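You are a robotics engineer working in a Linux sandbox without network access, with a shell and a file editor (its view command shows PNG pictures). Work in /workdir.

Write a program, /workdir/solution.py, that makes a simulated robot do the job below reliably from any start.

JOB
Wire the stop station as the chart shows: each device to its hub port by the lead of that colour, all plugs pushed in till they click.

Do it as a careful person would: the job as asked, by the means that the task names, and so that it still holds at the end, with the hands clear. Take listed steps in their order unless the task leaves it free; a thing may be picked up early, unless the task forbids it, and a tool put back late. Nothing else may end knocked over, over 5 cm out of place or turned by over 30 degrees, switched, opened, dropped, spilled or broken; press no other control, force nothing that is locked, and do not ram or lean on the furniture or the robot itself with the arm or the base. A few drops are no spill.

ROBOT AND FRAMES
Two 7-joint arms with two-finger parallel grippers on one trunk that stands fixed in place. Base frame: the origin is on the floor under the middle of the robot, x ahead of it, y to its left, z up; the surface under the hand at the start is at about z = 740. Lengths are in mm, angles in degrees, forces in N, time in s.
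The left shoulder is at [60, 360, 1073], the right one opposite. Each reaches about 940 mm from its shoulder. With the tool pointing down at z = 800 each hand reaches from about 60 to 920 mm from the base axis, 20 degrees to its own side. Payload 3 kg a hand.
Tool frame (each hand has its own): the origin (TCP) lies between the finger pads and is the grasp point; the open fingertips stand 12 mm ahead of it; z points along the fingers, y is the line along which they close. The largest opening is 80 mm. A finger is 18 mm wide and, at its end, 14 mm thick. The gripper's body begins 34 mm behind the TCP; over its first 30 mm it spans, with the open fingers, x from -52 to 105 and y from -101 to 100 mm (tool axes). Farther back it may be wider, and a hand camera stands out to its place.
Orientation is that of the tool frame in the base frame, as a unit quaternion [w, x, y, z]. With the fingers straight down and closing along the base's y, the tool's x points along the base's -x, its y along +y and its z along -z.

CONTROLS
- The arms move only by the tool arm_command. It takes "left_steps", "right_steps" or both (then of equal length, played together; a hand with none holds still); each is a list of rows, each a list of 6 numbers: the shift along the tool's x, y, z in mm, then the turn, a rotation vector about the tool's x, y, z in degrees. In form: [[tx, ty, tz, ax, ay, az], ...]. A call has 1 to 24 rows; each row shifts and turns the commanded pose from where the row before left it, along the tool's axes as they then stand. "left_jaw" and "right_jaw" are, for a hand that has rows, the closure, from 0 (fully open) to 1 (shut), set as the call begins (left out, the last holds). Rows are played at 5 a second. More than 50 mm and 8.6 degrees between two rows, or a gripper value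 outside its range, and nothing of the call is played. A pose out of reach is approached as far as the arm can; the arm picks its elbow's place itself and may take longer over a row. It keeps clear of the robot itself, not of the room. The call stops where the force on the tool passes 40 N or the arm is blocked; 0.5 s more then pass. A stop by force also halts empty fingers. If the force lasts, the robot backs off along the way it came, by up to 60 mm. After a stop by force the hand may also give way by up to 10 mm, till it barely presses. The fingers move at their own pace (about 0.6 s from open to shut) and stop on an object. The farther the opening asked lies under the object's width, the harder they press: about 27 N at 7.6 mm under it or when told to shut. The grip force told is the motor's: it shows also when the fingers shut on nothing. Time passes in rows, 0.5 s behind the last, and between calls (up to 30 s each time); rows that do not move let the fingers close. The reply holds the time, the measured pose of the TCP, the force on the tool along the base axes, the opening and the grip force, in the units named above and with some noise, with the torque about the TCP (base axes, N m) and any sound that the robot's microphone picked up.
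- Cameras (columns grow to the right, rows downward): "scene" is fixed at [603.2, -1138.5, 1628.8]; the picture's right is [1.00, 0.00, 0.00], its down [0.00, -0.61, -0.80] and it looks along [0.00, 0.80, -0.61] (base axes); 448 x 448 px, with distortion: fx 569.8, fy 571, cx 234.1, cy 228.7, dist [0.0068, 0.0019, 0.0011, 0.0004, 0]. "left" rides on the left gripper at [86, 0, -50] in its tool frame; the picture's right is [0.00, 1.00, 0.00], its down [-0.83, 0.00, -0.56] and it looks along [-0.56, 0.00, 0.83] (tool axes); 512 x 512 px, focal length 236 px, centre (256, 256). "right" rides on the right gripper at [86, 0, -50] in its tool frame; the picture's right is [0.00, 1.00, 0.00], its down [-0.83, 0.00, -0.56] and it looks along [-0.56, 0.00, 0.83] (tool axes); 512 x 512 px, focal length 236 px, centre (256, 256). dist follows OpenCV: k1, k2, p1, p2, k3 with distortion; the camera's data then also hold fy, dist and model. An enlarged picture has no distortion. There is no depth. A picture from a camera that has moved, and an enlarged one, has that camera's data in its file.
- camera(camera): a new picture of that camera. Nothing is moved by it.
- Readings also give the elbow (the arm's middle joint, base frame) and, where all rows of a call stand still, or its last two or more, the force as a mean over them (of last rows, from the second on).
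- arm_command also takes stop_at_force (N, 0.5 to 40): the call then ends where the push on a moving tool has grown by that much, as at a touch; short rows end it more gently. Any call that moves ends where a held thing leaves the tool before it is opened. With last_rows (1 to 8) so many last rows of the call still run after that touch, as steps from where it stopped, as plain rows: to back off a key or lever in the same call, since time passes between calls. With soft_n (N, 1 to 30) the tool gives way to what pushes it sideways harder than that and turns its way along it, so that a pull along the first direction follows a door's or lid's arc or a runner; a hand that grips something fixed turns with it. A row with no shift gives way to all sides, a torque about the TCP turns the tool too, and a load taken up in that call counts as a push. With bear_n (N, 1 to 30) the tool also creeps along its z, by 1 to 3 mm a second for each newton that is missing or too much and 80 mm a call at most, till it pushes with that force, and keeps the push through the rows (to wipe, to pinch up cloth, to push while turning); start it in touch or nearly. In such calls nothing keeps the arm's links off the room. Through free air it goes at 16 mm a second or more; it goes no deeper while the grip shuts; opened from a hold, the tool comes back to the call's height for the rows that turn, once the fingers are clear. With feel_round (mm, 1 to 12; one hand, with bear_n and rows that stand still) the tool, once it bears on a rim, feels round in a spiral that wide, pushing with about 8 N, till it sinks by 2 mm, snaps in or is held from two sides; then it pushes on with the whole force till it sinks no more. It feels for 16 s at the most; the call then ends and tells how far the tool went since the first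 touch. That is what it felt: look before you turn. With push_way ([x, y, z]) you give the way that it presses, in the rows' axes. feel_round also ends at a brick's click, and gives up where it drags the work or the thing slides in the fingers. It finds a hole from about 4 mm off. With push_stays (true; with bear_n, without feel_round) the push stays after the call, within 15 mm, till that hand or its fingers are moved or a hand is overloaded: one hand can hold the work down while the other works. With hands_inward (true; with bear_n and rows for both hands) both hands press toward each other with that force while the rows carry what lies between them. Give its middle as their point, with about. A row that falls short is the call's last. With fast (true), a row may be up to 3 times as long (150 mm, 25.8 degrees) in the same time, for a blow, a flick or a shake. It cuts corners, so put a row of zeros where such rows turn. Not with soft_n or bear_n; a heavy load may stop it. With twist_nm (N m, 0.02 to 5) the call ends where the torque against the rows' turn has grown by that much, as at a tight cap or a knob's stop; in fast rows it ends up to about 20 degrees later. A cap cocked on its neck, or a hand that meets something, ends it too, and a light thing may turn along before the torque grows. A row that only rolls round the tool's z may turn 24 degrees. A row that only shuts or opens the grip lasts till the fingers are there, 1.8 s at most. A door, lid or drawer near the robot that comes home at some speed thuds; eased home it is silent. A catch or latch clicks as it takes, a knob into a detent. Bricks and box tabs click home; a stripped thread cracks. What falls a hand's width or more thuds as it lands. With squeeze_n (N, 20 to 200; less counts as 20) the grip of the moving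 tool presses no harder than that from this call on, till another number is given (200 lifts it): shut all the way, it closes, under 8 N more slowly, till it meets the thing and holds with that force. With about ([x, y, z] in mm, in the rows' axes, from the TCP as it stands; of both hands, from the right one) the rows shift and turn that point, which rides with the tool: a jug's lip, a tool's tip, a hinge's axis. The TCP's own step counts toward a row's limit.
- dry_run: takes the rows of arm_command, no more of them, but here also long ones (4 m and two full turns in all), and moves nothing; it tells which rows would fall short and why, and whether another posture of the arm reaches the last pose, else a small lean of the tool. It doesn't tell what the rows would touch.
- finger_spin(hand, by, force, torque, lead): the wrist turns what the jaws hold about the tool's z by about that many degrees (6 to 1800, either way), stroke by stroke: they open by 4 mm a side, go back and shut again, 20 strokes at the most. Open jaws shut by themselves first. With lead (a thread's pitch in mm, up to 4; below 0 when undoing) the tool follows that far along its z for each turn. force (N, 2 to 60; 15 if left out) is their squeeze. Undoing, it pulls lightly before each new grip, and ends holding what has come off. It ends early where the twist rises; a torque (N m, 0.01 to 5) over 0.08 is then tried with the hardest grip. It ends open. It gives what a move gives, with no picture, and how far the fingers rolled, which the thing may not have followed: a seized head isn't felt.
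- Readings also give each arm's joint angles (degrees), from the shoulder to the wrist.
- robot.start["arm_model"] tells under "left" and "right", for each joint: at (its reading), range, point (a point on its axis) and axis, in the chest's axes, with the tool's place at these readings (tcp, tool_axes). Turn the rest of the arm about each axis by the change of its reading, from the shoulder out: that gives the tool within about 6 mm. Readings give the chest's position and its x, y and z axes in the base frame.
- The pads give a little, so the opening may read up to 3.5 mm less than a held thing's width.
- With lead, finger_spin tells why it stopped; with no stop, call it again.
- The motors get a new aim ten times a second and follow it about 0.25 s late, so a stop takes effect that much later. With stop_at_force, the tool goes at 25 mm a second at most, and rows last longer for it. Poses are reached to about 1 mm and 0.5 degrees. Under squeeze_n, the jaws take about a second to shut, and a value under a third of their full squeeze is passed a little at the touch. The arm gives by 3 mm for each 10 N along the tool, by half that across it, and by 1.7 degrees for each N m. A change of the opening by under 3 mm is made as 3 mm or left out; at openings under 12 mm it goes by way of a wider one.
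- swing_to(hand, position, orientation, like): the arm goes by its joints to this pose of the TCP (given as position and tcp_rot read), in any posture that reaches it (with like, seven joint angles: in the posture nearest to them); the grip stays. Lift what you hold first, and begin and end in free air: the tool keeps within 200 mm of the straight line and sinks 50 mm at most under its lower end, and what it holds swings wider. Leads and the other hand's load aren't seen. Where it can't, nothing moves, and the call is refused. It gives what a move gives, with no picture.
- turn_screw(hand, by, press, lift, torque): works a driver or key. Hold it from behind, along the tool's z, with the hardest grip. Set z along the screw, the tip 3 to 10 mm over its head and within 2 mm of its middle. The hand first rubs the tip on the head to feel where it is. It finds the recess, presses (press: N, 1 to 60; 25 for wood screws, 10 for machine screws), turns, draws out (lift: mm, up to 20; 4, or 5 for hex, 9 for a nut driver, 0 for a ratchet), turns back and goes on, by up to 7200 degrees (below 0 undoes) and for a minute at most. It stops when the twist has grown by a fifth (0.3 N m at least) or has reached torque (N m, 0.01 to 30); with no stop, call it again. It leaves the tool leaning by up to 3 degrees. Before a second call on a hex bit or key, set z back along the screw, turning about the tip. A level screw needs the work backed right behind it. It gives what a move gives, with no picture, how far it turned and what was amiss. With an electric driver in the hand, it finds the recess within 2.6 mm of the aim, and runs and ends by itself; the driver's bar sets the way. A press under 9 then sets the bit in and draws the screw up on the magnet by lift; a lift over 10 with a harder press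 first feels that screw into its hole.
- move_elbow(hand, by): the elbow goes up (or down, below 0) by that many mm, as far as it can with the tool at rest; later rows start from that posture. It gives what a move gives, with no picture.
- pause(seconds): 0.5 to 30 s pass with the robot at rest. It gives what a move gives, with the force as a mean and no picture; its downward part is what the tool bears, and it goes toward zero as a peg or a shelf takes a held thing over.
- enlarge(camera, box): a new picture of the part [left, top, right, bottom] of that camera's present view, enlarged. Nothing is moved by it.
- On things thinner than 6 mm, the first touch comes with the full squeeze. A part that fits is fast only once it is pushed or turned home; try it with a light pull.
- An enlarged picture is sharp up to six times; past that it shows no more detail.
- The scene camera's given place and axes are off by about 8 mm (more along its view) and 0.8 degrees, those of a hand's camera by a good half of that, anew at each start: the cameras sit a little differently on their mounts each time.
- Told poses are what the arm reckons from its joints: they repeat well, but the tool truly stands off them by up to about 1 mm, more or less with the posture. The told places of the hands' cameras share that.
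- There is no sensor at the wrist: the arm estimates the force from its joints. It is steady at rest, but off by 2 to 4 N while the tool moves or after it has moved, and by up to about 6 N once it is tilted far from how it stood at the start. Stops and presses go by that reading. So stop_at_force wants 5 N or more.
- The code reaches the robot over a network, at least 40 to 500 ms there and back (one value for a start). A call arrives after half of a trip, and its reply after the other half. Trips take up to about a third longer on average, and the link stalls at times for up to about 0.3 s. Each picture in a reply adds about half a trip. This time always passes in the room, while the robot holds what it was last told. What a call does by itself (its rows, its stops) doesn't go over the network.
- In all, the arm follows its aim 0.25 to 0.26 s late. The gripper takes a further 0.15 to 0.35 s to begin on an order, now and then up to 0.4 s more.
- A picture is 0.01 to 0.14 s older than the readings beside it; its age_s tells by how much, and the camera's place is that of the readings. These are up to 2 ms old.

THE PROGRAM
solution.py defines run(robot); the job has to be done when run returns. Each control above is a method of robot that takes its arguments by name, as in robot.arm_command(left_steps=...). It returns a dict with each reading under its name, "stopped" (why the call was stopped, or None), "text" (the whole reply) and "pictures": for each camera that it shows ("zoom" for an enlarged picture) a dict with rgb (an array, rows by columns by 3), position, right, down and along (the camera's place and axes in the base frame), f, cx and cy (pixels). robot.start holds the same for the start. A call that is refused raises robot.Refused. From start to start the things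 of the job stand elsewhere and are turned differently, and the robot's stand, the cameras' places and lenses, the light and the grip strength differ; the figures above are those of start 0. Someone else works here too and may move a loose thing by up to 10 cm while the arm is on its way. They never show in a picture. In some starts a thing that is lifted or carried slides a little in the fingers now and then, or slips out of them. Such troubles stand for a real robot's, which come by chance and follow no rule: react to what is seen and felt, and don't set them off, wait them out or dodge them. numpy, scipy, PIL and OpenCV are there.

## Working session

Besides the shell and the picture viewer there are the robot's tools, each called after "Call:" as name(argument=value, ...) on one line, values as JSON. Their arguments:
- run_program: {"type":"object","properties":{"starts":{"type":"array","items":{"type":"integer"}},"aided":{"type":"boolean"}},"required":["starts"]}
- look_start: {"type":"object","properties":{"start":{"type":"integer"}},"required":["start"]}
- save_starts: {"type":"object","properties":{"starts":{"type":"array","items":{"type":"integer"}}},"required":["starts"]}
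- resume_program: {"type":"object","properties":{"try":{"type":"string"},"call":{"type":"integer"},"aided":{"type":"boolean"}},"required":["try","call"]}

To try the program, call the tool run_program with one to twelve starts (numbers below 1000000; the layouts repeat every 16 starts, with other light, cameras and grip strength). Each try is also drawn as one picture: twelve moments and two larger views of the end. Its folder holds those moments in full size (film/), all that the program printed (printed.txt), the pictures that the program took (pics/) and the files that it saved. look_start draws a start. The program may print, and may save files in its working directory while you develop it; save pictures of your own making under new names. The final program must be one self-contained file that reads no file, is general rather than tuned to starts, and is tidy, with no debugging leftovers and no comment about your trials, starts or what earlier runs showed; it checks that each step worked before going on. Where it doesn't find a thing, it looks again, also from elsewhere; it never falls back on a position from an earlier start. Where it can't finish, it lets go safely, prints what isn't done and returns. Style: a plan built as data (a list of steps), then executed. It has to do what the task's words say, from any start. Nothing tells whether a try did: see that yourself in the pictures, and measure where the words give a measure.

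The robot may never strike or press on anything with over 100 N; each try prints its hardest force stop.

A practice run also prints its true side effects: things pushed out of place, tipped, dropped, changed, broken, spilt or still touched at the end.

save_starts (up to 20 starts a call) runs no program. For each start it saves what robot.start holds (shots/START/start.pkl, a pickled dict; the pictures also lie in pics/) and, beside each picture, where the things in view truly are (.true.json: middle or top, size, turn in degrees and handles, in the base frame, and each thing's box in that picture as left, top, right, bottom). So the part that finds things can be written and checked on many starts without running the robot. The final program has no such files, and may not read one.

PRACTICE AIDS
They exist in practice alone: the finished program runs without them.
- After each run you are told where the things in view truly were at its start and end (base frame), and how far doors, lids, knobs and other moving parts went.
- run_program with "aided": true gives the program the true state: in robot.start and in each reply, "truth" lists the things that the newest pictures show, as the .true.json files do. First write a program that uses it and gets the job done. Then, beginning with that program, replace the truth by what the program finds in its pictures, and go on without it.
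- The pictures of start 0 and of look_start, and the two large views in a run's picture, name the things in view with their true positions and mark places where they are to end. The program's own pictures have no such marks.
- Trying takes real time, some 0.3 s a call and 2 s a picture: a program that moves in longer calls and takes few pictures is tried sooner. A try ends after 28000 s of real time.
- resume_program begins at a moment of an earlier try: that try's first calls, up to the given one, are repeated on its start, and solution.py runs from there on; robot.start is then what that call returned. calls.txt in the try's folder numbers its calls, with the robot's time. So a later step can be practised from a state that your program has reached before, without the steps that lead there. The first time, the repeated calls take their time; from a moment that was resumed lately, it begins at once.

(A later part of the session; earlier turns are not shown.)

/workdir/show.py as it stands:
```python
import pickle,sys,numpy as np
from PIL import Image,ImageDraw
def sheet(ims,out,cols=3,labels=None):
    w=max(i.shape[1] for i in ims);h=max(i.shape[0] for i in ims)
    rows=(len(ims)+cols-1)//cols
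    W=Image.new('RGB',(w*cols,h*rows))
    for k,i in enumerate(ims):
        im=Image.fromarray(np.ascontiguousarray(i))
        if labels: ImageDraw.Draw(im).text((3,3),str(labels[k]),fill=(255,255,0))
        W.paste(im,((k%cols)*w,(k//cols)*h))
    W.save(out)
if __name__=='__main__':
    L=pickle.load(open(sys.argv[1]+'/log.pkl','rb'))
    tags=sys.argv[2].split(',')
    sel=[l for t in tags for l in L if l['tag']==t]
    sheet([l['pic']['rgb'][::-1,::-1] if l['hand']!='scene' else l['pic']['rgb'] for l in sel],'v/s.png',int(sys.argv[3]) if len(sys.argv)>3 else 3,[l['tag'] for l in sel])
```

Call:
run_program(starts=[96,97,114,99,100,101,102,103,104,105,106,107], aided=false)

```text
start 96: the program ran to its end; ended at 832 s after 357 calls; force stops 0; side effects: none; picture: runs/042_start96/film.png
truly, at the start (base frame, mm): yellow lead middle [609.0, -226.0, 743.0]; yellow plug middle [724.0, -191.0, 747.0], turned -86.0 degrees; yellow plug middle [728.0, -243.0, 747.0], turned -86.0 degrees; green lead middle [442.0, 309.0, 743.0]; green plug middle [555.0, 351.0, 747.0], turned -82.0 degrees; green plug middle [562.0, 299.0, 747.0], turned -82.0 degrees; red lead middle [630.0, -397.0, 743.0]; red plug middle [748.0, -374.0, 747.0], turned -91.0 degrees; red plug middle [747.0, -426.0, 747.0], turned -91.0 degrees; blue lead middle [528.0, -24.0, 743.0]; blue plug middle [607.0, 67.0, 747.0], turned -54.0 degrees; blue plug middle [638.0, 25.0, 747.0], turned -53.0 degrees; white lead middle [607.0, 101.0, 743.0]; white plug middle [708.0, 100.0, 747.0], turned -79.0 degrees; white plug middle [718.0, 49.0, 747.0], turned -79.0 degrees
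truly, at the end (base frame, mm): yellow lead middle [709.0, 181.0, 765.0]; yellow plug middle [727.0, 275.0, 785.0], turned -89.0 degrees; yellow plug middle [727.0, 75.0, 785.0], turned 90.0 degrees; green lead middle [624.0, 102.0, 767.0]; green plug middle [727.0, 200.0, 785.0], turned -90.0 degrees; green plug middle [726.0, -5.0, 786.0], turned 94.0 degrees; red lead middle [632.0, -12.0, 768.0]; red plug middle [726.0, 115.0, 786.0], turned 86.0 degrees; red plug middle [727.0, -130.0, 785.0], turned -90.0 degrees; blue lead middle [635.0, -83.0, 760.0]; blue plug middle [726.0, -205.0, 785.0], turned -91.0 degrees; blue plug middle [726.0, 35.0, 785.0], turned 90.0 degrees; white lead middle [643.0, -153.0, 764.0]; white plug middle [726.0, -45.0, 785.0], turned -89.0 degrees; white plug middle [727.0, -280.0, 785.0], turned -90.0 degrees; wiring chart middle [1062.0, 119.0, 873.0], turned -73.0 degrees
Trouble: stopped in row 17 (right hand): the held thing left the tool; the commanded pose is now the measured one.
All leads are plugged in as the chart shows.

start 97: the program ran to its end; ended at 801 s after 318 calls; force stops 0; side effects: none; picture: runs/042_start97/film.png
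truly, at the start (base frame, mm): yellow lead middle [452.0, -189.0, 743.0]; yellow plug middle [544.0, -110.0, 747.0], turned -62.0 degrees; yellow plug middle [569.0, -156.0, 747.0], turned -62.0 degrees; green lead middle [598.0, 397.0, 743.0]; green plug middle [716.0, 373.0, 747.0], turned -114.0 degrees; green plug middle [695.0, 326.0, 747.0], turned -114.0 degrees; red lead middle [576.0, -281.0, 743.0]; red plug middle [688.0, -237.0, 747.0], turned -81.0 degrees; red plug middle [697.0, -288.0, 747.0], turned -81.0 degrees; blue lead middle [510.0, 27.0, 743.0]; blue plug middle [620.0, 77.0, 747.0], turned -78.0 degrees; blue plug middle [630.0, 26.0, 747.0], turned -78.0 degrees; white lead middle [597.0, 246.0, 743.0]; white plug middle [716.0, 266.0, 747.0], turned -93.0 degrees; white plug middle [713.0, 214.0, 747.0], turned -93.0 degrees
truly, at the end (base frame, mm): yellow lead middle [620.0, 178.0, 787.0]; yellow plug middle [727.0, 75.0, 785.0], turned -90.0 degrees; yellow plug middle [727.0, 275.0, 785.0], turned 89.0 degrees; green lead middle [625.0, 95.0, 763.0]; green plug middle [727.0, -5.0, 785.0], turned 90.0 degrees; green plug middle [726.0, 200.0, 785.0], turned -89.0 degrees; red lead middle [632.0, -11.0, 766.0]; red plug middle [726.0, 115.0, 785.0], turned 87.0 degrees; red plug middle [726.0, -130.0, 785.0], turned -90.0 degrees; blue lead middle [634.0, -90.0, 760.0]; blue plug middle [727.0, 35.0, 785.0], turned 89.0 degrees; blue plug middle [727.0, -205.0, 785.0], turned -90.0 degrees; white lead middle [646.0, -151.0, 774.0]; white plug middle [726.0, -45.0, 785.0], turned 90.0 degrees; white plug middle [727.0, -280.0, 785.0], turned -91.0 degrees; wiring chart middle [1054.0, -118.0, 873.0], turned -81.0 degrees
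All leads are plugged in as the chart shows.

start 114: the program ran to its end; ended at 831 s after 330 calls; force stops 0; side effects: none; picture: runs/042_start114/film.png
truly, at the start (base frame, mm): yellow lead middle [516.0, 15.0, 747.0]; yellow plug middle [640.0, 13.0, 748.0], turned -103.0 degrees; yellow plug middle [620.0, -42.0, 750.0], turned -104.0 degrees; green lead middle [472.0, 472.0, 743.0]; green plug middle [593.0, 475.0, 747.0], turned -101.0 degrees; green plug middle [583.0, 424.0, 747.0], turned -101.0 degrees; red lead middle [609.0, -75.0, 743.0]; red plug middle [723.0, -116.0, 747.0], turned -125.0 degrees; red plug middle [693.0, -158.0, 747.0], turned -125.0 degrees; blue lead middle [542.0, 40.0, 743.0]; blue plug middle [625.0, 127.0, 747.0], turned -59.0 degrees; blue plug middle [655.0, 83.0, 747.0], turned -55.0 degrees; white lead middle [610.0, 318.0, 743.0]; white plug middle [696.0, 402.0, 747.0], turned -58.0 degrees; white plug middle [724.0, 358.0, 747.0], turned -58.0 degrees
truly, at the end (base frame, mm): yellow lead middle [623.0, 281.0, 765.0]; yellow plug middle [727.0, 375.0, 785.0], turned -90.0 degrees; yellow plug middle [727.0, 175.0, 785.0], turned 89.0 degrees; green lead middle [623.0, 195.0, 769.0]; green plug middle [727.0, 95.0, 785.0], turned 90.0 degrees; green plug middle [727.0, 300.0, 785.0], turned -90.0 degrees; red lead middle [635.0, 91.0, 769.0]; red plug middle [726.0, -30.0, 785.0], turned 89.0 degrees; red plug middle [727.0, 215.0, 785.0], turned -90.0 degrees; blue lead middle [632.0, 12.0, 763.0]; blue plug middle [727.0, 135.0, 785.0], turned 90.0 degrees; blue plug middle [726.0, -105.0, 785.0], turned -91.0 degrees; white lead middle [634.0, -65.0, 762.0]; white plug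 middle [727.0, 55.0, 785.0], turned 90.0 degrees; white plug middle [727.0, -180.0, 785.0], turned -90.0 degrees; wiring chart middle [1039.0, 198.0, 873.0], turned -108.0 degrees
All leads are plugged in as the chart shows.

start 99: the program ran to its end; ended at 879 s after 368 calls; force stops 0; side effects: none; picture: runs/042_start99/film.png
truly, at the start (base frame, mm): yellow lead middle [568.0, -183.0, 743.0]; yellow plug middle [673.0, -125.0, 747.0], turned -74.0 degrees; yellow plug middle [688.0, -174.0, 747.0], turned -74.0 degrees; green lead middle [475.0, 270.0, 743.0]; green plug middle [595.0, 285.0, 747.0], turned -95.0 degrees; green plug middle [591.0, 233.0, 747.0], turned -95.0 degrees; red lead middle [576.0, -320.0, 743.0]; red plug middle [671.0, -246.0, 747.0], turned -65.0 degrees; red plug middle [693.0, -293.0, 747.0], turned -65.0 degrees; blue lead middle [599.0, -28.0, 743.0]; blue plug middle [708.0, 22.0, 747.0], turned -78.0 degrees; blue plug middle [719.0, -29.0, 747.0], turned -78.0 degrees; white lead middle [602.0, 136.0, 743.0]; white plug middle [722.0, 124.0, 747.0], turned -108.0 degrees; white plug middle [706.0, 75.0, 747.0], turned -108.0 degrees
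truly, at the end (base frame, mm): yellow lead middle [627.0, 117.0, 760.0]; yellow plug middle [727.0, 225.0, 785.0], turned 90.0 degrees; yellow plug middle [727.0, 25.0, 785.0], turned -90.0 degrees; green lead middle [648.0, 23.0, 769.0]; green plug middle [727.0, 150.0, 785.0], turned 90.0 degrees; green plug middle [727.0, -55.0, 785.0], turned -91.0 degrees; red lead middle [645.0, -60.0, 772.0]; red plug middle [727.0, 65.0, 785.0], turned -88.0 degrees; red plug middle [727.0, -180.0, 785.0], turned 90.0 degrees; blue lead middle [637.0, -132.0, 764.0]; blue plug middle [727.0, -255.0, 785.0], turned -90.0 degrees; blue plug middle [727.0, -15.0, 785.0], turned 91.0 degrees; white lead middle [629.0, -215.0, 769.0]; white plug middle [726.0, -330.0, 785.0], turned 89.0 degrees; white plug middle [727.0, -95.0, 785.0], turned -89.0 degrees
All leads are plugged in as the chart shows.

start 100: the program ran to its end; ended at 780 s after 302 calls; force stops 0; side effects: none; picture: runs/042_start100/film.png
truly, at the start (base frame, mm): yellow lead middle [501.0, -167.0, 743.0]; yellow plug middle [620.0, -188.0, 747.0], turned -112.0 degrees; yellow plug middle [600.0, -236.0, 747.0], turned -112.0 degrees; green lead middle [566.0, 315.0, 743.0]; green plug middle [650.0, 399.0, 747.0], turned -58.0 degrees; green plug middle [680.0, 358.0, 747.0], turned -58.0 degrees; red lead middle [487.0, -253.0, 743.0]; red plug middle [601.0, -292.0, 747.0], turned -122.0 degrees; red plug middle [574.0, -337.0, 747.0], turned -122.0 degrees; blue lead middle [591.0, -3.0, 743.0]; blue plug middle [711.0, 11.0, 747.0], turned -96.0 degrees; blue plug middle [705.0, -41.0, 747.0], turned -96.0 degrees; white lead middle [516.0, 254.0, 747.0]; white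 plug middle [625.0, 210.0, 747.0], turned 72.0 degrees; white plug middle [593.0, 172.0, 748.0], turned 37.0 degrees
truly, at the end (base frame, mm): yellow lead middle [645.0, 151.0, 774.0]; yellow plug middle [727.0, 275.0, 785.0], turned 90.0 degrees; yellow plug middle [727.0, 75.0, 785.0], turned -91.0 degrees; green lead middle [624.0, 102.0, 765.0]; green plug middle [727.0, 200.0, 785.0], turned -89.0 degrees; green plug middle [726.0, -5.0, 785.0], turned 93.0 degrees; red lead middle [633.0, -13.0, 770.0]; red plug middle [726.0, 115.0, 785.0], turned 87.0 degrees; red plug middle [727.0, -130.0, 785.0], turned -90.0 degrees; blue lead middle [631.0, -87.0, 769.0]; blue plug middle [726.0, -205.0, 785.0], turned 90.0 degrees; blue plug middle [727.0, 35.0, 785.0], turned -89.0 degrees; white lead middle [629.0, -165.0, 782.0]; white plug middle [726.0, -45.0, 785.0], turned 90.0 degrees; white plug middle [726.0, -280.0, 785.0], turned -89.0 degrees; wiring chart middle [1019.0, 88.0, 873.0], turned -103.0 degrees
All leads are plugged in as the chart shows.

start 101: the program ran to its end; ended at 744 s after 331 calls; force stops 0; side effects: none; picture: runs/042_start101/film.png
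truly, at the start (base frame, mm): yellow lead middle [471.0, -118.0, 743.0]; yellow plug middle [591.0, -127.0, 747.0], turned -107.0 degrees; yellow plug middle [576.0, -177.0, 747.0], turned -107.0 degrees; green lead middle [453.0, 253.0, 743.0]; green plug middle [573.0, 264.0, 747.0], turned -97.0 degrees; green plug middle [567.0, 213.0, 747.0], turned -97.0 degrees; red lead middle [568.0, -248.0, 743.0]; red plug middle [680.0, -291.0, 747.0], turned -123.0 degrees; red plug middle [652.0, -334.0, 747.0], turned -123.0 degrees; blue lead middle [513.0, 33.0, 743.0]; blue plug middle [621.0, -20.0, 747.0], turned -129.0 degrees; blue plug middle [588.0, -60.0, 747.0], turned -129.0 degrees; white lead middle [502.0, 135.0, 743.0]; white plug middle [620.0, 158.0, 747.0], turned -91.0 degrees; white plug middle [619.0, 106.0, 747.0], turned -91.0 degrees; wiring chart middle [998.0, -99.0, 873.0], turned -75.0 degrees
truly, at the end (base frame, mm): yellow lead middle [622.0, 120.0, 780.0]; yellow plug middle [727.0, 25.0, 785.0], turned 90.0 degrees; yellow plug middle [727.0, 225.0, 785.0], turned -90.0 degrees; green lead middle [624.0, 52.0, 765.0]; green plug middle [727.0, 150.0, 785.0], turned -90.0 degrees; green plug middle [727.0, -55.0, 785.0], turned 90.0 degrees; red lead middle [632.0, -61.0, 767.0]; red plug middle [727.0, 65.0, 785.0], turned 90.0 degrees; red plug middle [727.0, -180.0, 785.0], turned -90.0 degrees; blue lead middle [635.0, -142.0, 760.0]; blue plug middle [727.0, -255.0, 785.0], turned 90.0 degrees; blue plug middle [727.0, -15.0, 785.0], turned -89.0 degrees; white lead middle [641.0, -202.0, 771.0]; white plug middle [727.0, -95.0, 785.0], turned 90.0 degrees; white plug middle [727.0, -330.0, 785.0], turned -90.0 degrees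; wiring chart middle [998.0, -99.0, 873.0], turned -75.0 degrees
All leads are plugged in as the chart shows.

start 102: the program ran to its end; ended at 852 s after 357 calls; force stops 0; side effects: none; picture: runs/042_start102/film.png
truly, at the start (base frame, mm): yellow lead middle [487.0, -214.0, 743.0]; yellow plug middle [605.0, -190.0, 747.0], turned -91.0 degrees; yellow plug middle [604.0, -242.0, 747.0], turned -91.0 degrees; green lead middle [620.0, 398.0, 743.0]; green plug middle [740.0, 379.0, 747.0], turned -111.0 degrees; green plug middle [721.0, 331.0, 747.0], turned -111.0 degrees; red lead middle [596.0, -331.0, 743.0]; red plug middle [714.0, -305.0, 747.0], turned -90.0 degrees; red plug middle [714.0, -357.0, 747.0], turned -90.0 degrees; blue lead middle [601.0, 19.0, 743.0]; blue plug middle [721.0, 17.0, 747.0], turned -104.0 degrees; blue plug middle [709.0, -34.0, 747.0], turned -104.0 degrees; white lead middle [559.0, 182.0, 743.0]; white plug middle [679.0, 166.0, 747.0], turned -110.0 degrees; white plug middle [662.0, 117.0, 747.0], turned -110.0 degrees
truly, at the end (base frame, mm): yellow lead middle [673.0, 176.0, 770.0]; yellow plug middle [726.0, 275.0, 785.0], turned -89.0 degrees; yellow plug middle [727.0, 75.0, 785.0], turned 90.0 degrees; green lead middle [627.0, 105.0, 761.0]; green plug middle [727.0, 200.0, 785.0], turned -90.0 degrees; green plug middle [727.0, -5.0, 785.0], turned 91.0 degrees; red lead middle [633.0, -5.0, 767.0]; red plug middle [727.0, 115.0, 785.0], turned -90.0 degrees; red plug middle [727.0, -130.0, 785.0], turned 90.0 degrees; blue lead middle [631.0, -82.0, 766.0]; blue plug middle [726.0, 35.0, 785.0], turned -90.0 degrees; blue plug middle [727.0, -205.0, 785.0],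 turned 90.0 degrees; white lead middle [630.0, -158.0, 765.0]; white plug middle [727.0, -45.0, 785.0], turned -90.0 degrees; white plug middle [726.0, -280.0, 785.0], turned 91.0 degrees; wiring chart middle [1016.0, -31.0, 873.0], turned -73.0 degrees
Trouble: the red lead does not lie as it did.
All leads are plugged in as the chart shows.

start 103: the program ran to its end; ended at 891 s after 389 calls; force stops 0; side effects: none; picture: runs/042_start103/film.png
truly, at the start (base frame, mm): yellow lead middle [490.0, -97.0, 743.0]; yellow plug middle [610.0, -86.0, 747.0], turned -97.0 degrees; yellow plug middle [603.0, -137.0, 747.0], turned -97.0 degrees; green lead middle [502.0, 263.0, 743.0]; green plug middle [601.0, 333.0, 747.0], turned -67.0 degrees; green plug middle [619.0, 286.0, 748.0], turned -65.0 degrees; red lead middle [550.0, -347.0, 743.0]; red plug middle [671.0, -349.0, 747.0], turned -103.0 degrees; red plug middle [659.0, -399.0, 747.0], turned -103.0 degrees; blue lead middle [578.0, 131.0, 743.0]; blue plug middle [695.0, 103.0, 747.0], turned -116.0 degrees; blue plug middle [672.0, 56.0, 747.0], turned -116.0 degrees; white lead middle [603.0, 220.0, 744.0]; white plug middle [722.0, 208.0, 747.0], turned -109.0 degrees; white plug middle [707.0, 158.0, 747.0], turned -109.0 degrees
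truly, at the end (base frame, mm): yellow lead middle [639.0, 196.0, 774.0]; yellow plug middle [727.0, 275.0, 785.0], turned -97.0 degrees; yellow plug middle [726.0, 75.0, 786.0], turned -94.0 degrees; green lead middle [624.0, 102.0, 766.0]; green plug middle [727.0, 200.0, 785.0], turned -90.0 degrees; green plug middle [726.0, -5.0, 786.0], turned 93.0 degrees; red lead middle [632.0, -11.0, 766.0]; red plug middle [727.0, 115.0, 785.0], turned 90.0 degrees; red plug middle [726.0, -130.0, 785.0], turned -91.0 degrees; blue lead middle [633.0, -87.0, 764.0]; blue plug middle [726.0, -205.0, 785.0], turned 90.0 degrees; blue plug middle [727.0, 35.0, 785.0], turned -90.0 degrees; white lead middle [632.0, -163.0, 764.0]; white plug middle [726.0, -280.0, 786.0], turned 89.0 degrees; white plug middle [727.0, -45.0, 785.0], turned -90.0 degrees
Trouble: the yellow lead was missed.
Trouble: stopped in row 16 (right hand): the force on the tool changed by as much as was asked; the commanded pose now lies on the row's line, as far along as the tool got.
All leads are plugged in as the chart shows.

start 104: the program ran to its end; ended at 624 s after 279 calls; force stops 0; side effects: none; picture: runs/042_start104/film.png
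truly, at the start (base frame, mm): yellow lead middle [467.0, -164.0, 743.0]; yellow plug middle [550.0, -77.0, 747.0], turned -56.0 degrees; yellow plug middle [579.0, -120.0, 747.0], turned -56.0 degrees; green lead middle [449.0, 373.0, 743.0]; green plug middle [559.0, 323.0, 747.0], turned -127.0 degrees; green plug middle [528.0, 282.0, 747.0], turned -127.0 degrees; red lead middle [594.0, -237.0, 743.0]; red plug middle [711.0, -209.0, 747.0], turned -89.0 degrees; red plug middle [712.0, -261.0, 747.0], turned -89.0 degrees; blue lead middle [534.0, 31.0, 743.0]; blue plug middle [614.0, 121.0, 747.0], turned -55.0 degrees; blue plug middle [644.0, 78.0, 747.0], turned -54.0 degrees; white lead middle [495.0, 182.0, 743.0]; white plug middle [604.0, 234.0, 747.0], turned -77.0 degrees; white plug middle [616.0, 183.0, 747.0], turned -77.0 degrees
truly, at the end (base frame, mm): yellow lead middle [620.0, 177.0, 788.0]; yellow plug middle [726.0, 75.0, 786.0], turned -90.0 degrees; yellow plug middle [727.0, 275.0, 785.0], turned 90.0 degrees; green lead middle [626.0, 94.0, 763.0]; green plug middle [726.0, -5.0, 785.0], turned 91.0 degrees; green plug middle [727.0, 200.0, 785.0], turned -90.0 degrees; red lead middle [632.0, -12.0, 765.0]; red plug middle [726.0, 114.0, 786.0], turned 87.0 degrees; red plug middle [727.0, -130.0, 785.0], turned -90.0 degrees; blue lead middle [631.0, -90.0, 764.0]; blue plug middle [726.0, 34.0, 785.0], turned 89.0 degrees; blue plug middle [727.0, -205.0, 785.0], turned -90.0 degrees; white lead middle [629.0, -159.0, 767.0]; white plug middle [726.0, -45.0, 785.0], turned -89.0 degrees; white plug middle [727.0, -280.0, 785.0], turned 90.0 degrees
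All leads are plugged in as the chart shows.

start 105: the program ran to its end; ended at 838 s after 333 calls; force stops 0; side effects: none; picture: runs/042_start105/film.png
truly, at the start (base frame, mm): yellow lead middle [622.0, -119.0, 743.0]; yellow plug middle [729.0, -62.0, 747.0], turned -74.0 degrees; yellow plug middle [743.0, -112.0, 747.0], turned -74.0 degrees; green lead middle [474.0, 316.0, 743.0]; green plug middle [578.0, 378.0, 747.0], turned -72.0 degrees; green plug middle [594.0, 328.0, 747.0], turned -72.0 degrees; red lead middle [629.0, -366.0, 743.0]; red plug middle [715.0, -282.0, 747.0], turned -58.0 degrees; red plug middle [742.0, -326.0, 747.0], turned -58.0 degrees; blue lead middle [545.0, 102.0, 743.0]; blue plug middle [654.0, 154.0, 747.0], turned -78.0 degrees; blue plug middle [665.0, 103.0, 747.0], turned -78.0 degrees; white lead middle [552.0, 210.0, 743.0]; white plug middle [667.0, 244.0, 747.0], turned -86.0 degrees; white plug middle [671.0, 192.0, 747.0], turned -86.0 degrees
truly, at the end (base frame, mm): yellow lead middle [673.0, 221.0, 766.0]; yellow plug middle [777.0, 325.0, 785.0], turned 90.0 degrees; yellow plug middle [777.0, 125.0, 785.0], turned -90.0 degrees; green lead middle [673.0, 152.0, 771.0]; green plug middle [777.0, 250.0, 785.0], turned -90.0 degrees; green plug middle [777.0, 45.0, 785.0], turned 90.0 degrees; red lead middle [683.0, 44.0, 775.0]; red plug middle [777.0, -80.0, 785.0], turned -90.0 degrees; red plug middle [777.0, 165.0, 785.0], turned 91.0 degrees; blue lead middle [696.0, -28.0, 770.0]; blue plug middle [777.0, 85.0, 785.0], turned 91.0 degrees; blue plug middle [777.0, -155.0, 785.0], turned -91.0 degrees; white lead middle [705.0, -115.0, 773.0]; white plug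 middle [777.0, -230.0, 785.0], turned 90.0 degrees; white plug middle [777.0, 5.0, 785.0], turned -89.0 degrees; wiring chart middle [1080.0, 114.0, 873.0], turned -109.0 degrees
Trouble: the white lead does not lie as it did.
All leads are plugged in as the chart shows.

start 106: the program ran to its end; ended at 678 s after 297 calls; force stops 0; side effects: none; picture: runs/042_start106/film.png
truly, at the start (base frame, mm): yellow lead middle [417.0, -81.0, 743.0]; yellow plug middle [536.0, -101.0, 747.0], turned -112.0 degrees; yellow plug middle [516.0, -149.0, 747.0], turned -112.0 degrees; green lead middle [571.0, 263.0, 743.0]; green plug middle [654.0, 352.0, 747.0], turned -55.0 degrees; green plug middle [683.0, 309.0, 747.0], turned -55.0 degrees; red lead middle [626.0, -447.0, 743.0]; red plug middle [734.0, -393.0, 747.0], turned -76.0 degrees; red plug middle [746.0, -443.0, 747.0], turned -76.0 degrees; blue lead middle [567.0, 44.0, 743.0]; blue plug middle [673.0, 89.0, 747.0], turned -70.0 degrees; blue plug middle [691.0, 40.0, 747.0], turned -70.0 degrees; white lead middle [406.0, 101.0, 742.0]; white plug middle [526.0, 94.0, 747.0], turned -106.0 degrees; white plug middle [512.0, 44.0, 747.0], turned -106.0 degrees
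truly, at the end (base frame, mm): yellow lead middle [623.0, 131.0, 766.0]; yellow plug middle [727.0, 225.0, 785.0], turned -90.0 degrees; yellow plug middle [727.0, 25.0, 785.0], turned 91.0 degrees; green lead middle [624.0, 52.0, 766.0]; green plug middle [727.0, 150.0, 785.0], turned -89.0 degrees; green plug middle [727.0, -55.0, 785.0], turned 91.0 degrees; red lead middle [632.0, -61.0, 769.0]; red plug middle [727.0, 65.0, 785.0], turned 88.0 degrees; red plug middle [726.0, -180.0, 785.0], turned -91.0 degrees; blue lead middle [632.0, -133.0, 769.0]; blue plug middle [726.0, -255.0, 785.0], turned -90.0 degrees; blue plug middle [727.0, -15.0, 785.0], turned 90.0 degrees; white lead middle [629.0, -209.0, 766.0]; white plug middle [726.0, -95.0, 785.0], turned -89.0 degrees; white plug middle [726.0, -330.0, 785.0], turned 91.0 degrees
All leads are plugged in as the chart shows.

start 107: the program ran to its end; ended at 887 s after 361 calls; force stops 0; side effects: none; picture: runs/042_start107/film.png
truly, at the start (base frame, mm): yellow lead middle [528.0, -32.0, 743.0]; yellow plug middle [641.0, -74.0, 747.0], turned -123.0 degrees; yellow plug middle [613.0, -118.0, 747.0], turned -123.0 degrees; green lead middle [688.0, 421.0, 743.0]; green plug middle [809.0, 417.0, 747.0], turned -104.0 degrees; green plug middle [796.0, 367.0, 747.0], turned -104.0 degrees; red lead middle [650.0, -296.0, 743.0]; red plug middle [747.0, -224.0, 747.0], turned -66.0 degrees; red plug middle [768.0, -271.0, 747.0], turned -66.0 degrees; blue lead middle [617.0, 94.0, 743.0]; blue plug middle [731.0, 134.0, 747.0], turned -83.0 degrees; blue plug middle [737.0, 82.0, 747.0], turned -83.0 degrees; white lead middle [556.0, 284.0, 743.0]; white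 plug middle [670.0, 244.0, 747.0], turned -122.0 degrees; white plug middle [642.0, 200.0, 747.0], turned -122.0 degrees
truly, at the end (base frame, mm): yellow lead middle [674.0, 172.0, 765.0]; yellow plug middle [777.0, 75.0, 785.0], turned 90.0 degrees; yellow plug middle [777.0, 275.0, 785.0], turned -90.0 degrees; green lead middle [674.0, 103.0, 765.0]; green plug middle [777.0, 200.0, 785.0], turned -90.0 degrees; green plug middle [776.0, -5.0, 785.0], turned 92.0 degrees; red lead middle [682.0, -4.0, 769.0]; red plug middle [777.0, -130.0, 785.0], turned -90.0 degrees; red plug middle [777.0, 115.0, 785.0], turned 91.0 degrees; blue lead middle [682.0, -82.0, 765.0]; blue plug middle [776.0, 34.0, 785.0], turned -89.0 degrees; blue plug middle [776.0, -205.0, 785.0], turned 93.0 degrees; white lead middle [678.0, -166.0, 787.0]; white plug middle [776.0, -280.0, 785.0], turned 90.0 degrees; white plug middle [776.0, -45.0, 786.0], turned -90.0 degrees; wiring chart middle [1103.0, -70.0, 873.0], turned -72.0 degrees
Trouble: the white lead lay hemmed in and had to be drawn out.
All leads are plugged in as the chart shows.
```

```bash
cd /workdir && python3 sm.py 042 2>&1 | cut -c1-220 | head -80; cat tr.sh; ls runs/042_start103
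```

```text
start96 (0) OK 
    30:yellow-Cr(30) [left 83] [thud 83] [left 83] [thud 83] 
    !85 carry_to_rail stopped in row 17 (right hand): the held thing left the tool; the commanded pose is now the measured one
    [left 85] * * 132:blue-Tr(3.0) * * 182:white-Cl(110) * * 252:green-Tl(0.0) * * 304:red-Tr(1.4) * *
start97 (1) OK 
    30:blue-Tr(0.1) * * 89:green-Tl(0.1) * * 148:red-Tr(0.7) * * 199:white-Cl(40) * * 272:yellow-Tr(0.2) * *
start99 (3) OK 
    30:white-Tl(0.2) * * 90:yellow-Tr(2.4) * * 154:blue-Cr(60) * * 228:green-Cl(40) * * 299:red-Cr(50) * *
start100 (4) OK 
    30:blue-Tl(0.1) * * 80:white-Tl(0.0) * * 131:green-Tl(0.1) * * 182:red-Tr(0.4) * * 235:yellow-Cl(40) * *
start101 (5) OK 
    30:blue-Tl(0.0) * * 92:green-Tl(0.0) * * 154:red-Tr(2.2) * * 205:white-Cl(60) * * 285:yellow-Tl(0.3) * *
start102 (6) OK 
    30:white-Tl(0.0) * * 89:blue-Tl(3.2) * * 138:green-Tl(0.7) * * 190:red-Tr(2.8) 
    !194 take_lead the red lead does not lie as it did 
    201:yellow-Cr(30) * * 280:red-Cr(50) * *
start103 (7) OK 
    30:blue-Tl(0.0) * * 94:red-Tr(0.0) * * 146:yellow-Cl(30) 
    !199 catch_plug the yellow lead was missed 
    
    !223 carry_to_rail stopped in row 16 (right hand): the force on the tool changed by as much as was asked; the commanded pos
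    * * 270:white-Cl(130) [thud 296] * * 342:green-Tl(0.2) * *
start104 (8) OK 
    30:blue-Tr(0.0) * * 80:green-Tl(0.1) * * 132:red-Tr(1.5) * * 182:white-Tl(0.3) * * 233:yellow-Tr(0.0) * *
start105 (9) OK 
    30:yellow-Tr(0.0) * * 81:red-Tr(0.1) * * 133:blue-Cl(30) * * 203:white-Tl(3.0) 
    !207 take_lead the white lead does not lie as it did 
    214:white-Cl(60) * * 284:green-Tl(0.1) * *
start106 (10) OK 
    30:white-Tl(2.3) * * 81:blue-Tr(0.1) * * 131:yellow-Tl(0.1) * * 188:green-Tl(0.2) * * 240:red-Tr(1.3) * *
start107 (11) OK 
    30:blue-Tl(0.1) * * 101:yellow-Tl(0.1) * * 151:green-Tl(0.8) * * 219:red-Cr(30) * * 292:white-Cl(110) 
    !307 draw_out the white lead lay hemmed in and had to be drawn out 
    314:white-Tl(1.1) * *
start114 (2) OK 
    30:yellow-Tl(0.1) * * 79:blue-Tr(0.0) * * 142:green-Tl(0.1) * * 194:red-Cl(60) * * 263:white-Cl(110) * *
tr_ () 
{ 
    awk -v a=$2 -v b=$3 '/^[0-9]+ /{n=$1} n>=a && n<=b' runs/$1/trace.txt | grep -v 'enlarge\|FIT\|camera' | cut -c1-${4:-170}
}
calls.txt
film
film.png
log.pkl
pics
printed.txt
solution.py
trace.txt
```

View /workdir/runs/042_start103/film.png

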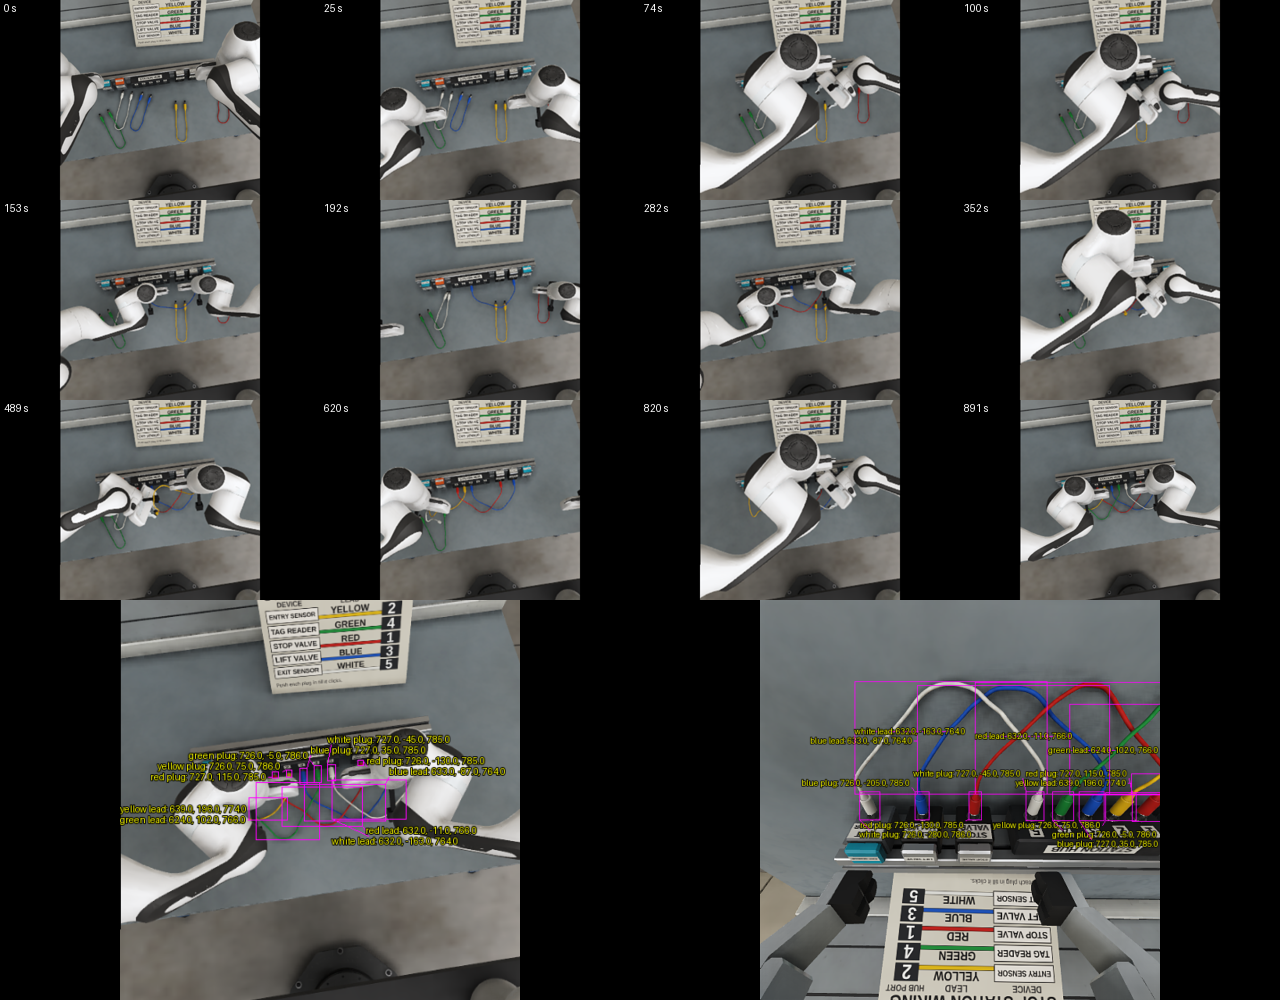

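```bash
cd /workdir && . ./tr.sh; tr_ 042_start103 185 300 200; cat sh.py; ls runs/042_start103/pics | tail -5
```

```text
186 t 425.6 l [595.2, 66.9, 891.7] F [2.1, -1.0, -0.6] w 80.0   
190 t 431.5 l [586.8, 52.6, 891.9] F [2.1, -1.0, -1.5] w 80.0   
196 t 441.1 l [564.9, 13.7, 893.4] F [3.7, -0.5, -2.2] w 80.0   
197 t 443.1 l [565.0, 13.9, 893.5] F [3.9, -0.4, -2.2] w 0.0   
  # TROUBLE catch_plug the yellow lead was missed 
  # keep_one_hold
200 t 444.7 l [565.1, 14.0, 893.5] F [3.8, -0.5, -2.2] w 26.0   
201 t 446.1 l [593.0, 57.7, 940.1] F [1.6, -1.9, -1.1] w 26.0   
202 t 449.9 l [484.1, 495.2, 999.3] F [0.3, -1.8, 0.1] w 26.0   
  # pull_out
  # start_afresh
  # clear_hands
  # choose_lead
  # take_lead
  # draw_out
  # hoist
203 t 452.4 r [573.4, 50.9, 1248.8] F [-2.1, -0.5, 0.9] w 13.5   
  # catch_plug
204 t 456.2 l [599.4, 119.2, 886.1] F [3.6, -2.5, -1.3] w 80.0   
206 t 465.2 l [583.7, 93.7, 883.9] F [2.9, -0.5, -1.1] w 80.0   
208 t 468.4 l [577.7, 85.3, 890.9] F [2.4, -0.4, -1.6] w 80.0   
212 t 474.4 l [571.1, 73.7, 892.6] F [3.0, -2.2, -0.4] w 80.0   
218 t 483.9 l [549.5, 34.4, 892.3] F [4.2, -2.7, -0.1] w 80.0   
219 t 485.5 l [549.2, 34.5, 892.3] F [4.0, -2.3, -1.1] w 13.8   
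  # put_cord_down
  # hoist
  # catch_plug
  # carry_to_rail
220 t 488.9 r [605.3, -139.9, 1070.1] F [-1.5, -0.1, 2.3] w 13.5   
221 t 493.8 l [594.4, 108.7, 911.2] F [1.7, -5.6, 0.5] w 13.8  stopped in row 16 (right hand): the force on the tool changed by as much as was asked; the commanded pose now lies on the row's line, as 
221 t 493.8 r [600.8, -131.5, 1068.6] F [-3.4, 4.5, -1.3] w 13.5  stopped in row 16 (right hand): the force on the tool changed by as much as was asked; the commanded pose now lies on the row's line, 
  # TROUBLE carry_to_rail stopped in row 16 (right hand): the force on the tool changed by as much as was asked; the commanded pose now lies on the row's line, as far along as the tool got 
  # keep_one_hold
224 t 495.5 l [594.8, 109.5, 911.1] F [-0.6, -0.9, -0.4] w 25.8   
225 t 496.9 l [586.4, 120.8, 978.6] F [0.6, -0.8, -0.7] w 25.8   
226 t 499.9 l [484.6, 495.6, 1001.0] F [1.3, -1.7, 1.2] w 25.8   
  # pull_out
  # start_afresh
  # clear_hands
  # choose_lead
  # take_lead
  # draw_out
  # hoist
227 t 505.8 r [591.1, -132.8, 1198.2] F [-2.8, 0.1, 0.6] w 13.8   
228 t 510.3 r [519.1, 66.6, 1249.5] F [-1.2, 0.0, 0.3] w 13.8   
  # catch_plug
229 t 514.2 l [600.6, 119.7, 883.3] F [4.8, -2.5, 0.1] w 80.0   
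231 t 523.0 l [583.6, 93.5, 884.3] F [3.5, -1.9, -1.2] w 80.0   
233 t 526.1 l [541.3, 66.1, 884.3] F [3.3, -1.5, -0.6] w 80.0   
237 t 530.9 l [534.8, 53.8, 885.9] F [4.0, -2.5, 0.2] w 80.0   
243 t 539.4 l [512.1, 14.1, 886.8] F [4.6, -2.6, -1.4] w 80.0   
244 t 541.0 l [511.7, 14.0, 886.8] F [4.3, -2.4, -1.4] w 13.8   
  # put_cord_down
  # hoist
  # catch_plug
  # carry_to_rail
245 t 545.3 r [605.0, -140.5, 1071.4] F [-1.2, 1.2, 2.4] w 13.8   
246 t 555.9 l [630.9, 182.2, 885.3] F [-2.3, 0.0, 1.9] w 13.8   
246 t 555.9 r [628.1, -91.4, 997.1] F [-1.4, 0.1, 2.4] w 13.8   
247 t 564.5 l [684.4, 275.9, 837.9] F [-0.3, -0.3, -0.2] w 13.8   
247 t 564.5 r [674.9, 14.4, 837.0] F [-2.0, 0.5, 2.5] w 13.8   
  #  HOLD [ 9.3 -0.5 -6.2  4.6  0.1] 70.33213
  # plug_into_device
249 t 566.8 l [685.5, 274.3, 801.3] F [0.6, -0.4, 0.2] w 13.8   
  #  HOLD [11.9  0.4 -8.4  0.8 -0.1] 72.75166
251 t 569.2 l [698.2, 275.3, 793.1] F [-0.7, -0.3, 0.9] w 13.8   
252 t 573.9 l [715.8, 275.1, 794.7] F [-1.5, -1.0, 1.4] w 13.8  stopped in row 4 (left hand): it sank and bears again, or is held from two sides; the commanded pose is now the measured one snap
  # [18.1  0.2  1.3]
253 t 574.9 l [715.9, 275.2, 794.7] F [-0.1, -0.7, 1.7] w 25.8   
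254 t 576.5 l [694.6, 275.1, 859.5] F [-0.6, -0.9, 0.2] w 25.8   
255 t 579.0 l [484.5, 495.4, 1000.6] F [0.5, -0.8, -0.6] w 25.8   
  # plug_into_hub
256 t 580.0 r [685.5, 73.8, 833.8] F [-1.3, 0.0, 3.0] w 13.8   
257 t 581.2 r [685.2, 76.3, 800.3] F [-2.3, 0.2, 3.0] w 13.8   
  #  HOLD [10.1 -0.3 -6.9  4.8 -0.1] 73.38207
259 t 583.5 r [699.2, 75.5, 792.5] F [-2.6, -0.8, 2.1] w 13.8   
260 t 587.8 r [717.4, 75.2, 792.6] F [-2.6, -2.1, 2.8] w 13.8  stopped in row 4 (right hand): it sank and bears again, or is held from two sides; the commanded pose is now the measured one snap
  # [17.8 -0.2  0.1]
261 t 588.8 r [717.4, 75.3, 792.6] F [-2.1, -1.6, 2.8] w 25.8   
262 t 590.2 r [700.5, 75.8, 859.9] F [-1.0, 0.4, 2.6] w 25.8   
  # inspect
263 t 591.0 r [700.8, 76.1, 890.6] F [-1.5, 0.1, 2.7] w 25.8   
264 t 593.9 l [624.6, 148.1, 939.8] F [0.7, 0.7, 0.0] w 80.0   
264 t 593.9 r [625.5, -151.9, 940.5] F [-1.1, 0.8, 2.6] w 80.0   
  # choose_lead
267 t 596.1 l [504.7, 238.7, 1039.5] F [0.4, -0.3, -1.5] w 80.0   
267 t 596.1 r [505.1, -202.3, 1040.3] F [-0.6, -0.2, 1.4] w 80.0   
270 t 597.9 l [504.7, 238.5, 1039.4] F [0.5, 0.6, -0.6] w 80.0   
  #  green 28.2 take left 0.1 tail 0 at [591. 329.] 23 plug(599,333,23 deg,0.96)
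  #  white 12.4 cord left 4.7 tail 130 at [553. 212.] -20 plug(707,170,-17 deg,0.68)
  #  WAY white cord left 4.7 tail 130 at [553. 212.] -20 plug(707,170,-17 deg,0.68) 
      green ['plug(619,283,22 deg,0.97)44', 'plug(599,333,23 deg,0.96)44'] buried 3
      white ['plug(712,188,-25 deg,0.70)44', 'plug(707,170,-17 deg,0.68)44'] buried 2
  # take_lead
271 t 601.6 l [552.7, 211.4, 839.1] F [0.2, 0.2, 1.3] w 19.8   
271 t 601.6 r [484.6, -419.4, 999.2] F [-1.6, 0.8, 1.5] w 80.0   
273 t 603.5 l [553.3, 214.5, 769.2] F [-0.5, -0.5, 1.8] w 19.8   
274 t 605.5 l [553.5, 214.6, 753.9] F [0.8, 0.3, 0.0] w 19.8   
275 t 606.7 l [553.5, 214.6, 753.9] F [0.7, 0.3, 0.1] w 3.0   
  # draw_out
  # hoist
276 t 620.0 l [552.7, 214.3, 1071.9] F [-0.5, -0.6, -1.5] w 3.0   
277 t 624.3 l [577.0, 0.7, 1120.1] F [0.6, 0.3, 0.5] w 3.0   
  # catch_plug
278 t 628.1 r [598.5, -119.5, 883.9] F [-1.6, -2.2, -0.8] w 80.0   
280 t 637.0 r [584.5, -93.2, 884.3] F [-1.8, -2.1, -1.1] w 80.0   
282 t 640.0 r [594.0, -57.4, 888.9] F [-3.1, -2.4, -0.1] w 80.0   
286 t 645.6 r [587.7, -46.0, 889.8] F [-1.9, -1.4, -1.5] w 80.0   
292 t 654.8 r [564.6, -6.4, 888.6] F [-1.3, -0.9, -2.2] w 80.0   
293 t 656.4 r [564.5, -6.4, 888.5] F [-1.6, -0.7, -2.1] w 13.5   
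  # put_cord_down
294 t 660.6 l [562.4, 157.4, 848.8] F [-0.1, -0.5, 0.5] w 3.0   
295 t 663.0 l [562.7, 158.1, 849.2] F [-0.5, -1.1, 0.4] w 80.0   
296 t 668.2 l [484.5, 419.3, 1000.3] F [0.0, -2.4, -1.2] w 80.0   thud
  # hoist
297 t 682.0 r [578.5, -30.5, 1198.7] F [-0.3, 0.6, -1.3] w 13.5   
298 t 686.3 r [596.8, -0.0, 1250.3] F [-2.3, 0.8, 2.0] w 13.5   
  # catch_plug
299 t 690.1 l [597.2, 119.6, 884.1] F [3.6, -2.1, -2.2] w 80.0   
import pickle,sys,numpy as np
from show import sheet
ims=[];labs=[]
cols=4
for a in sys.argv[1:]:
    if a.startswith('c='): cols=int(a[2:]); continue
    run,ns=a.split(':')
    L=pickle.load(open('runs/%s_start%s/log.pkl'%tuple(run.split('.')),'rb'))
    for n in ns.split(','):
        sel=[l for l in L if str(l['n'])==n] if n.isdigit() else ([L[int(n)]] if n[0]=='-' else [l for l in L if n in l['tag']])
        for l in sel:
            ims.append(l['pic']['rgb'][::-1,::-1] if l['hand']!='scene' else l['pic']['rgb']); labs.append(run+' '+l['tag']+' '+l['hand'])
sheet(ims,'v/s.png',cols,labs)
431_zoom.png
438_left.json
438_left.png
439_right.json
439_right.png
```

```bash
cd /workdir && python3 sh.py c=2 042.103:-2,-1,265,266 && grep -n "camera" runs/042_start103/trace.txt | tail -12
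```

```text
420:265 camera left
421:266 camera right
425:268 camera left
426:269 camera right
436:272 camera left
523:337 camera left
524:338 camera right
528:340 camera left
529:341 camera right
537:344 camera left
602:388 camera left
603:389 camera right
```

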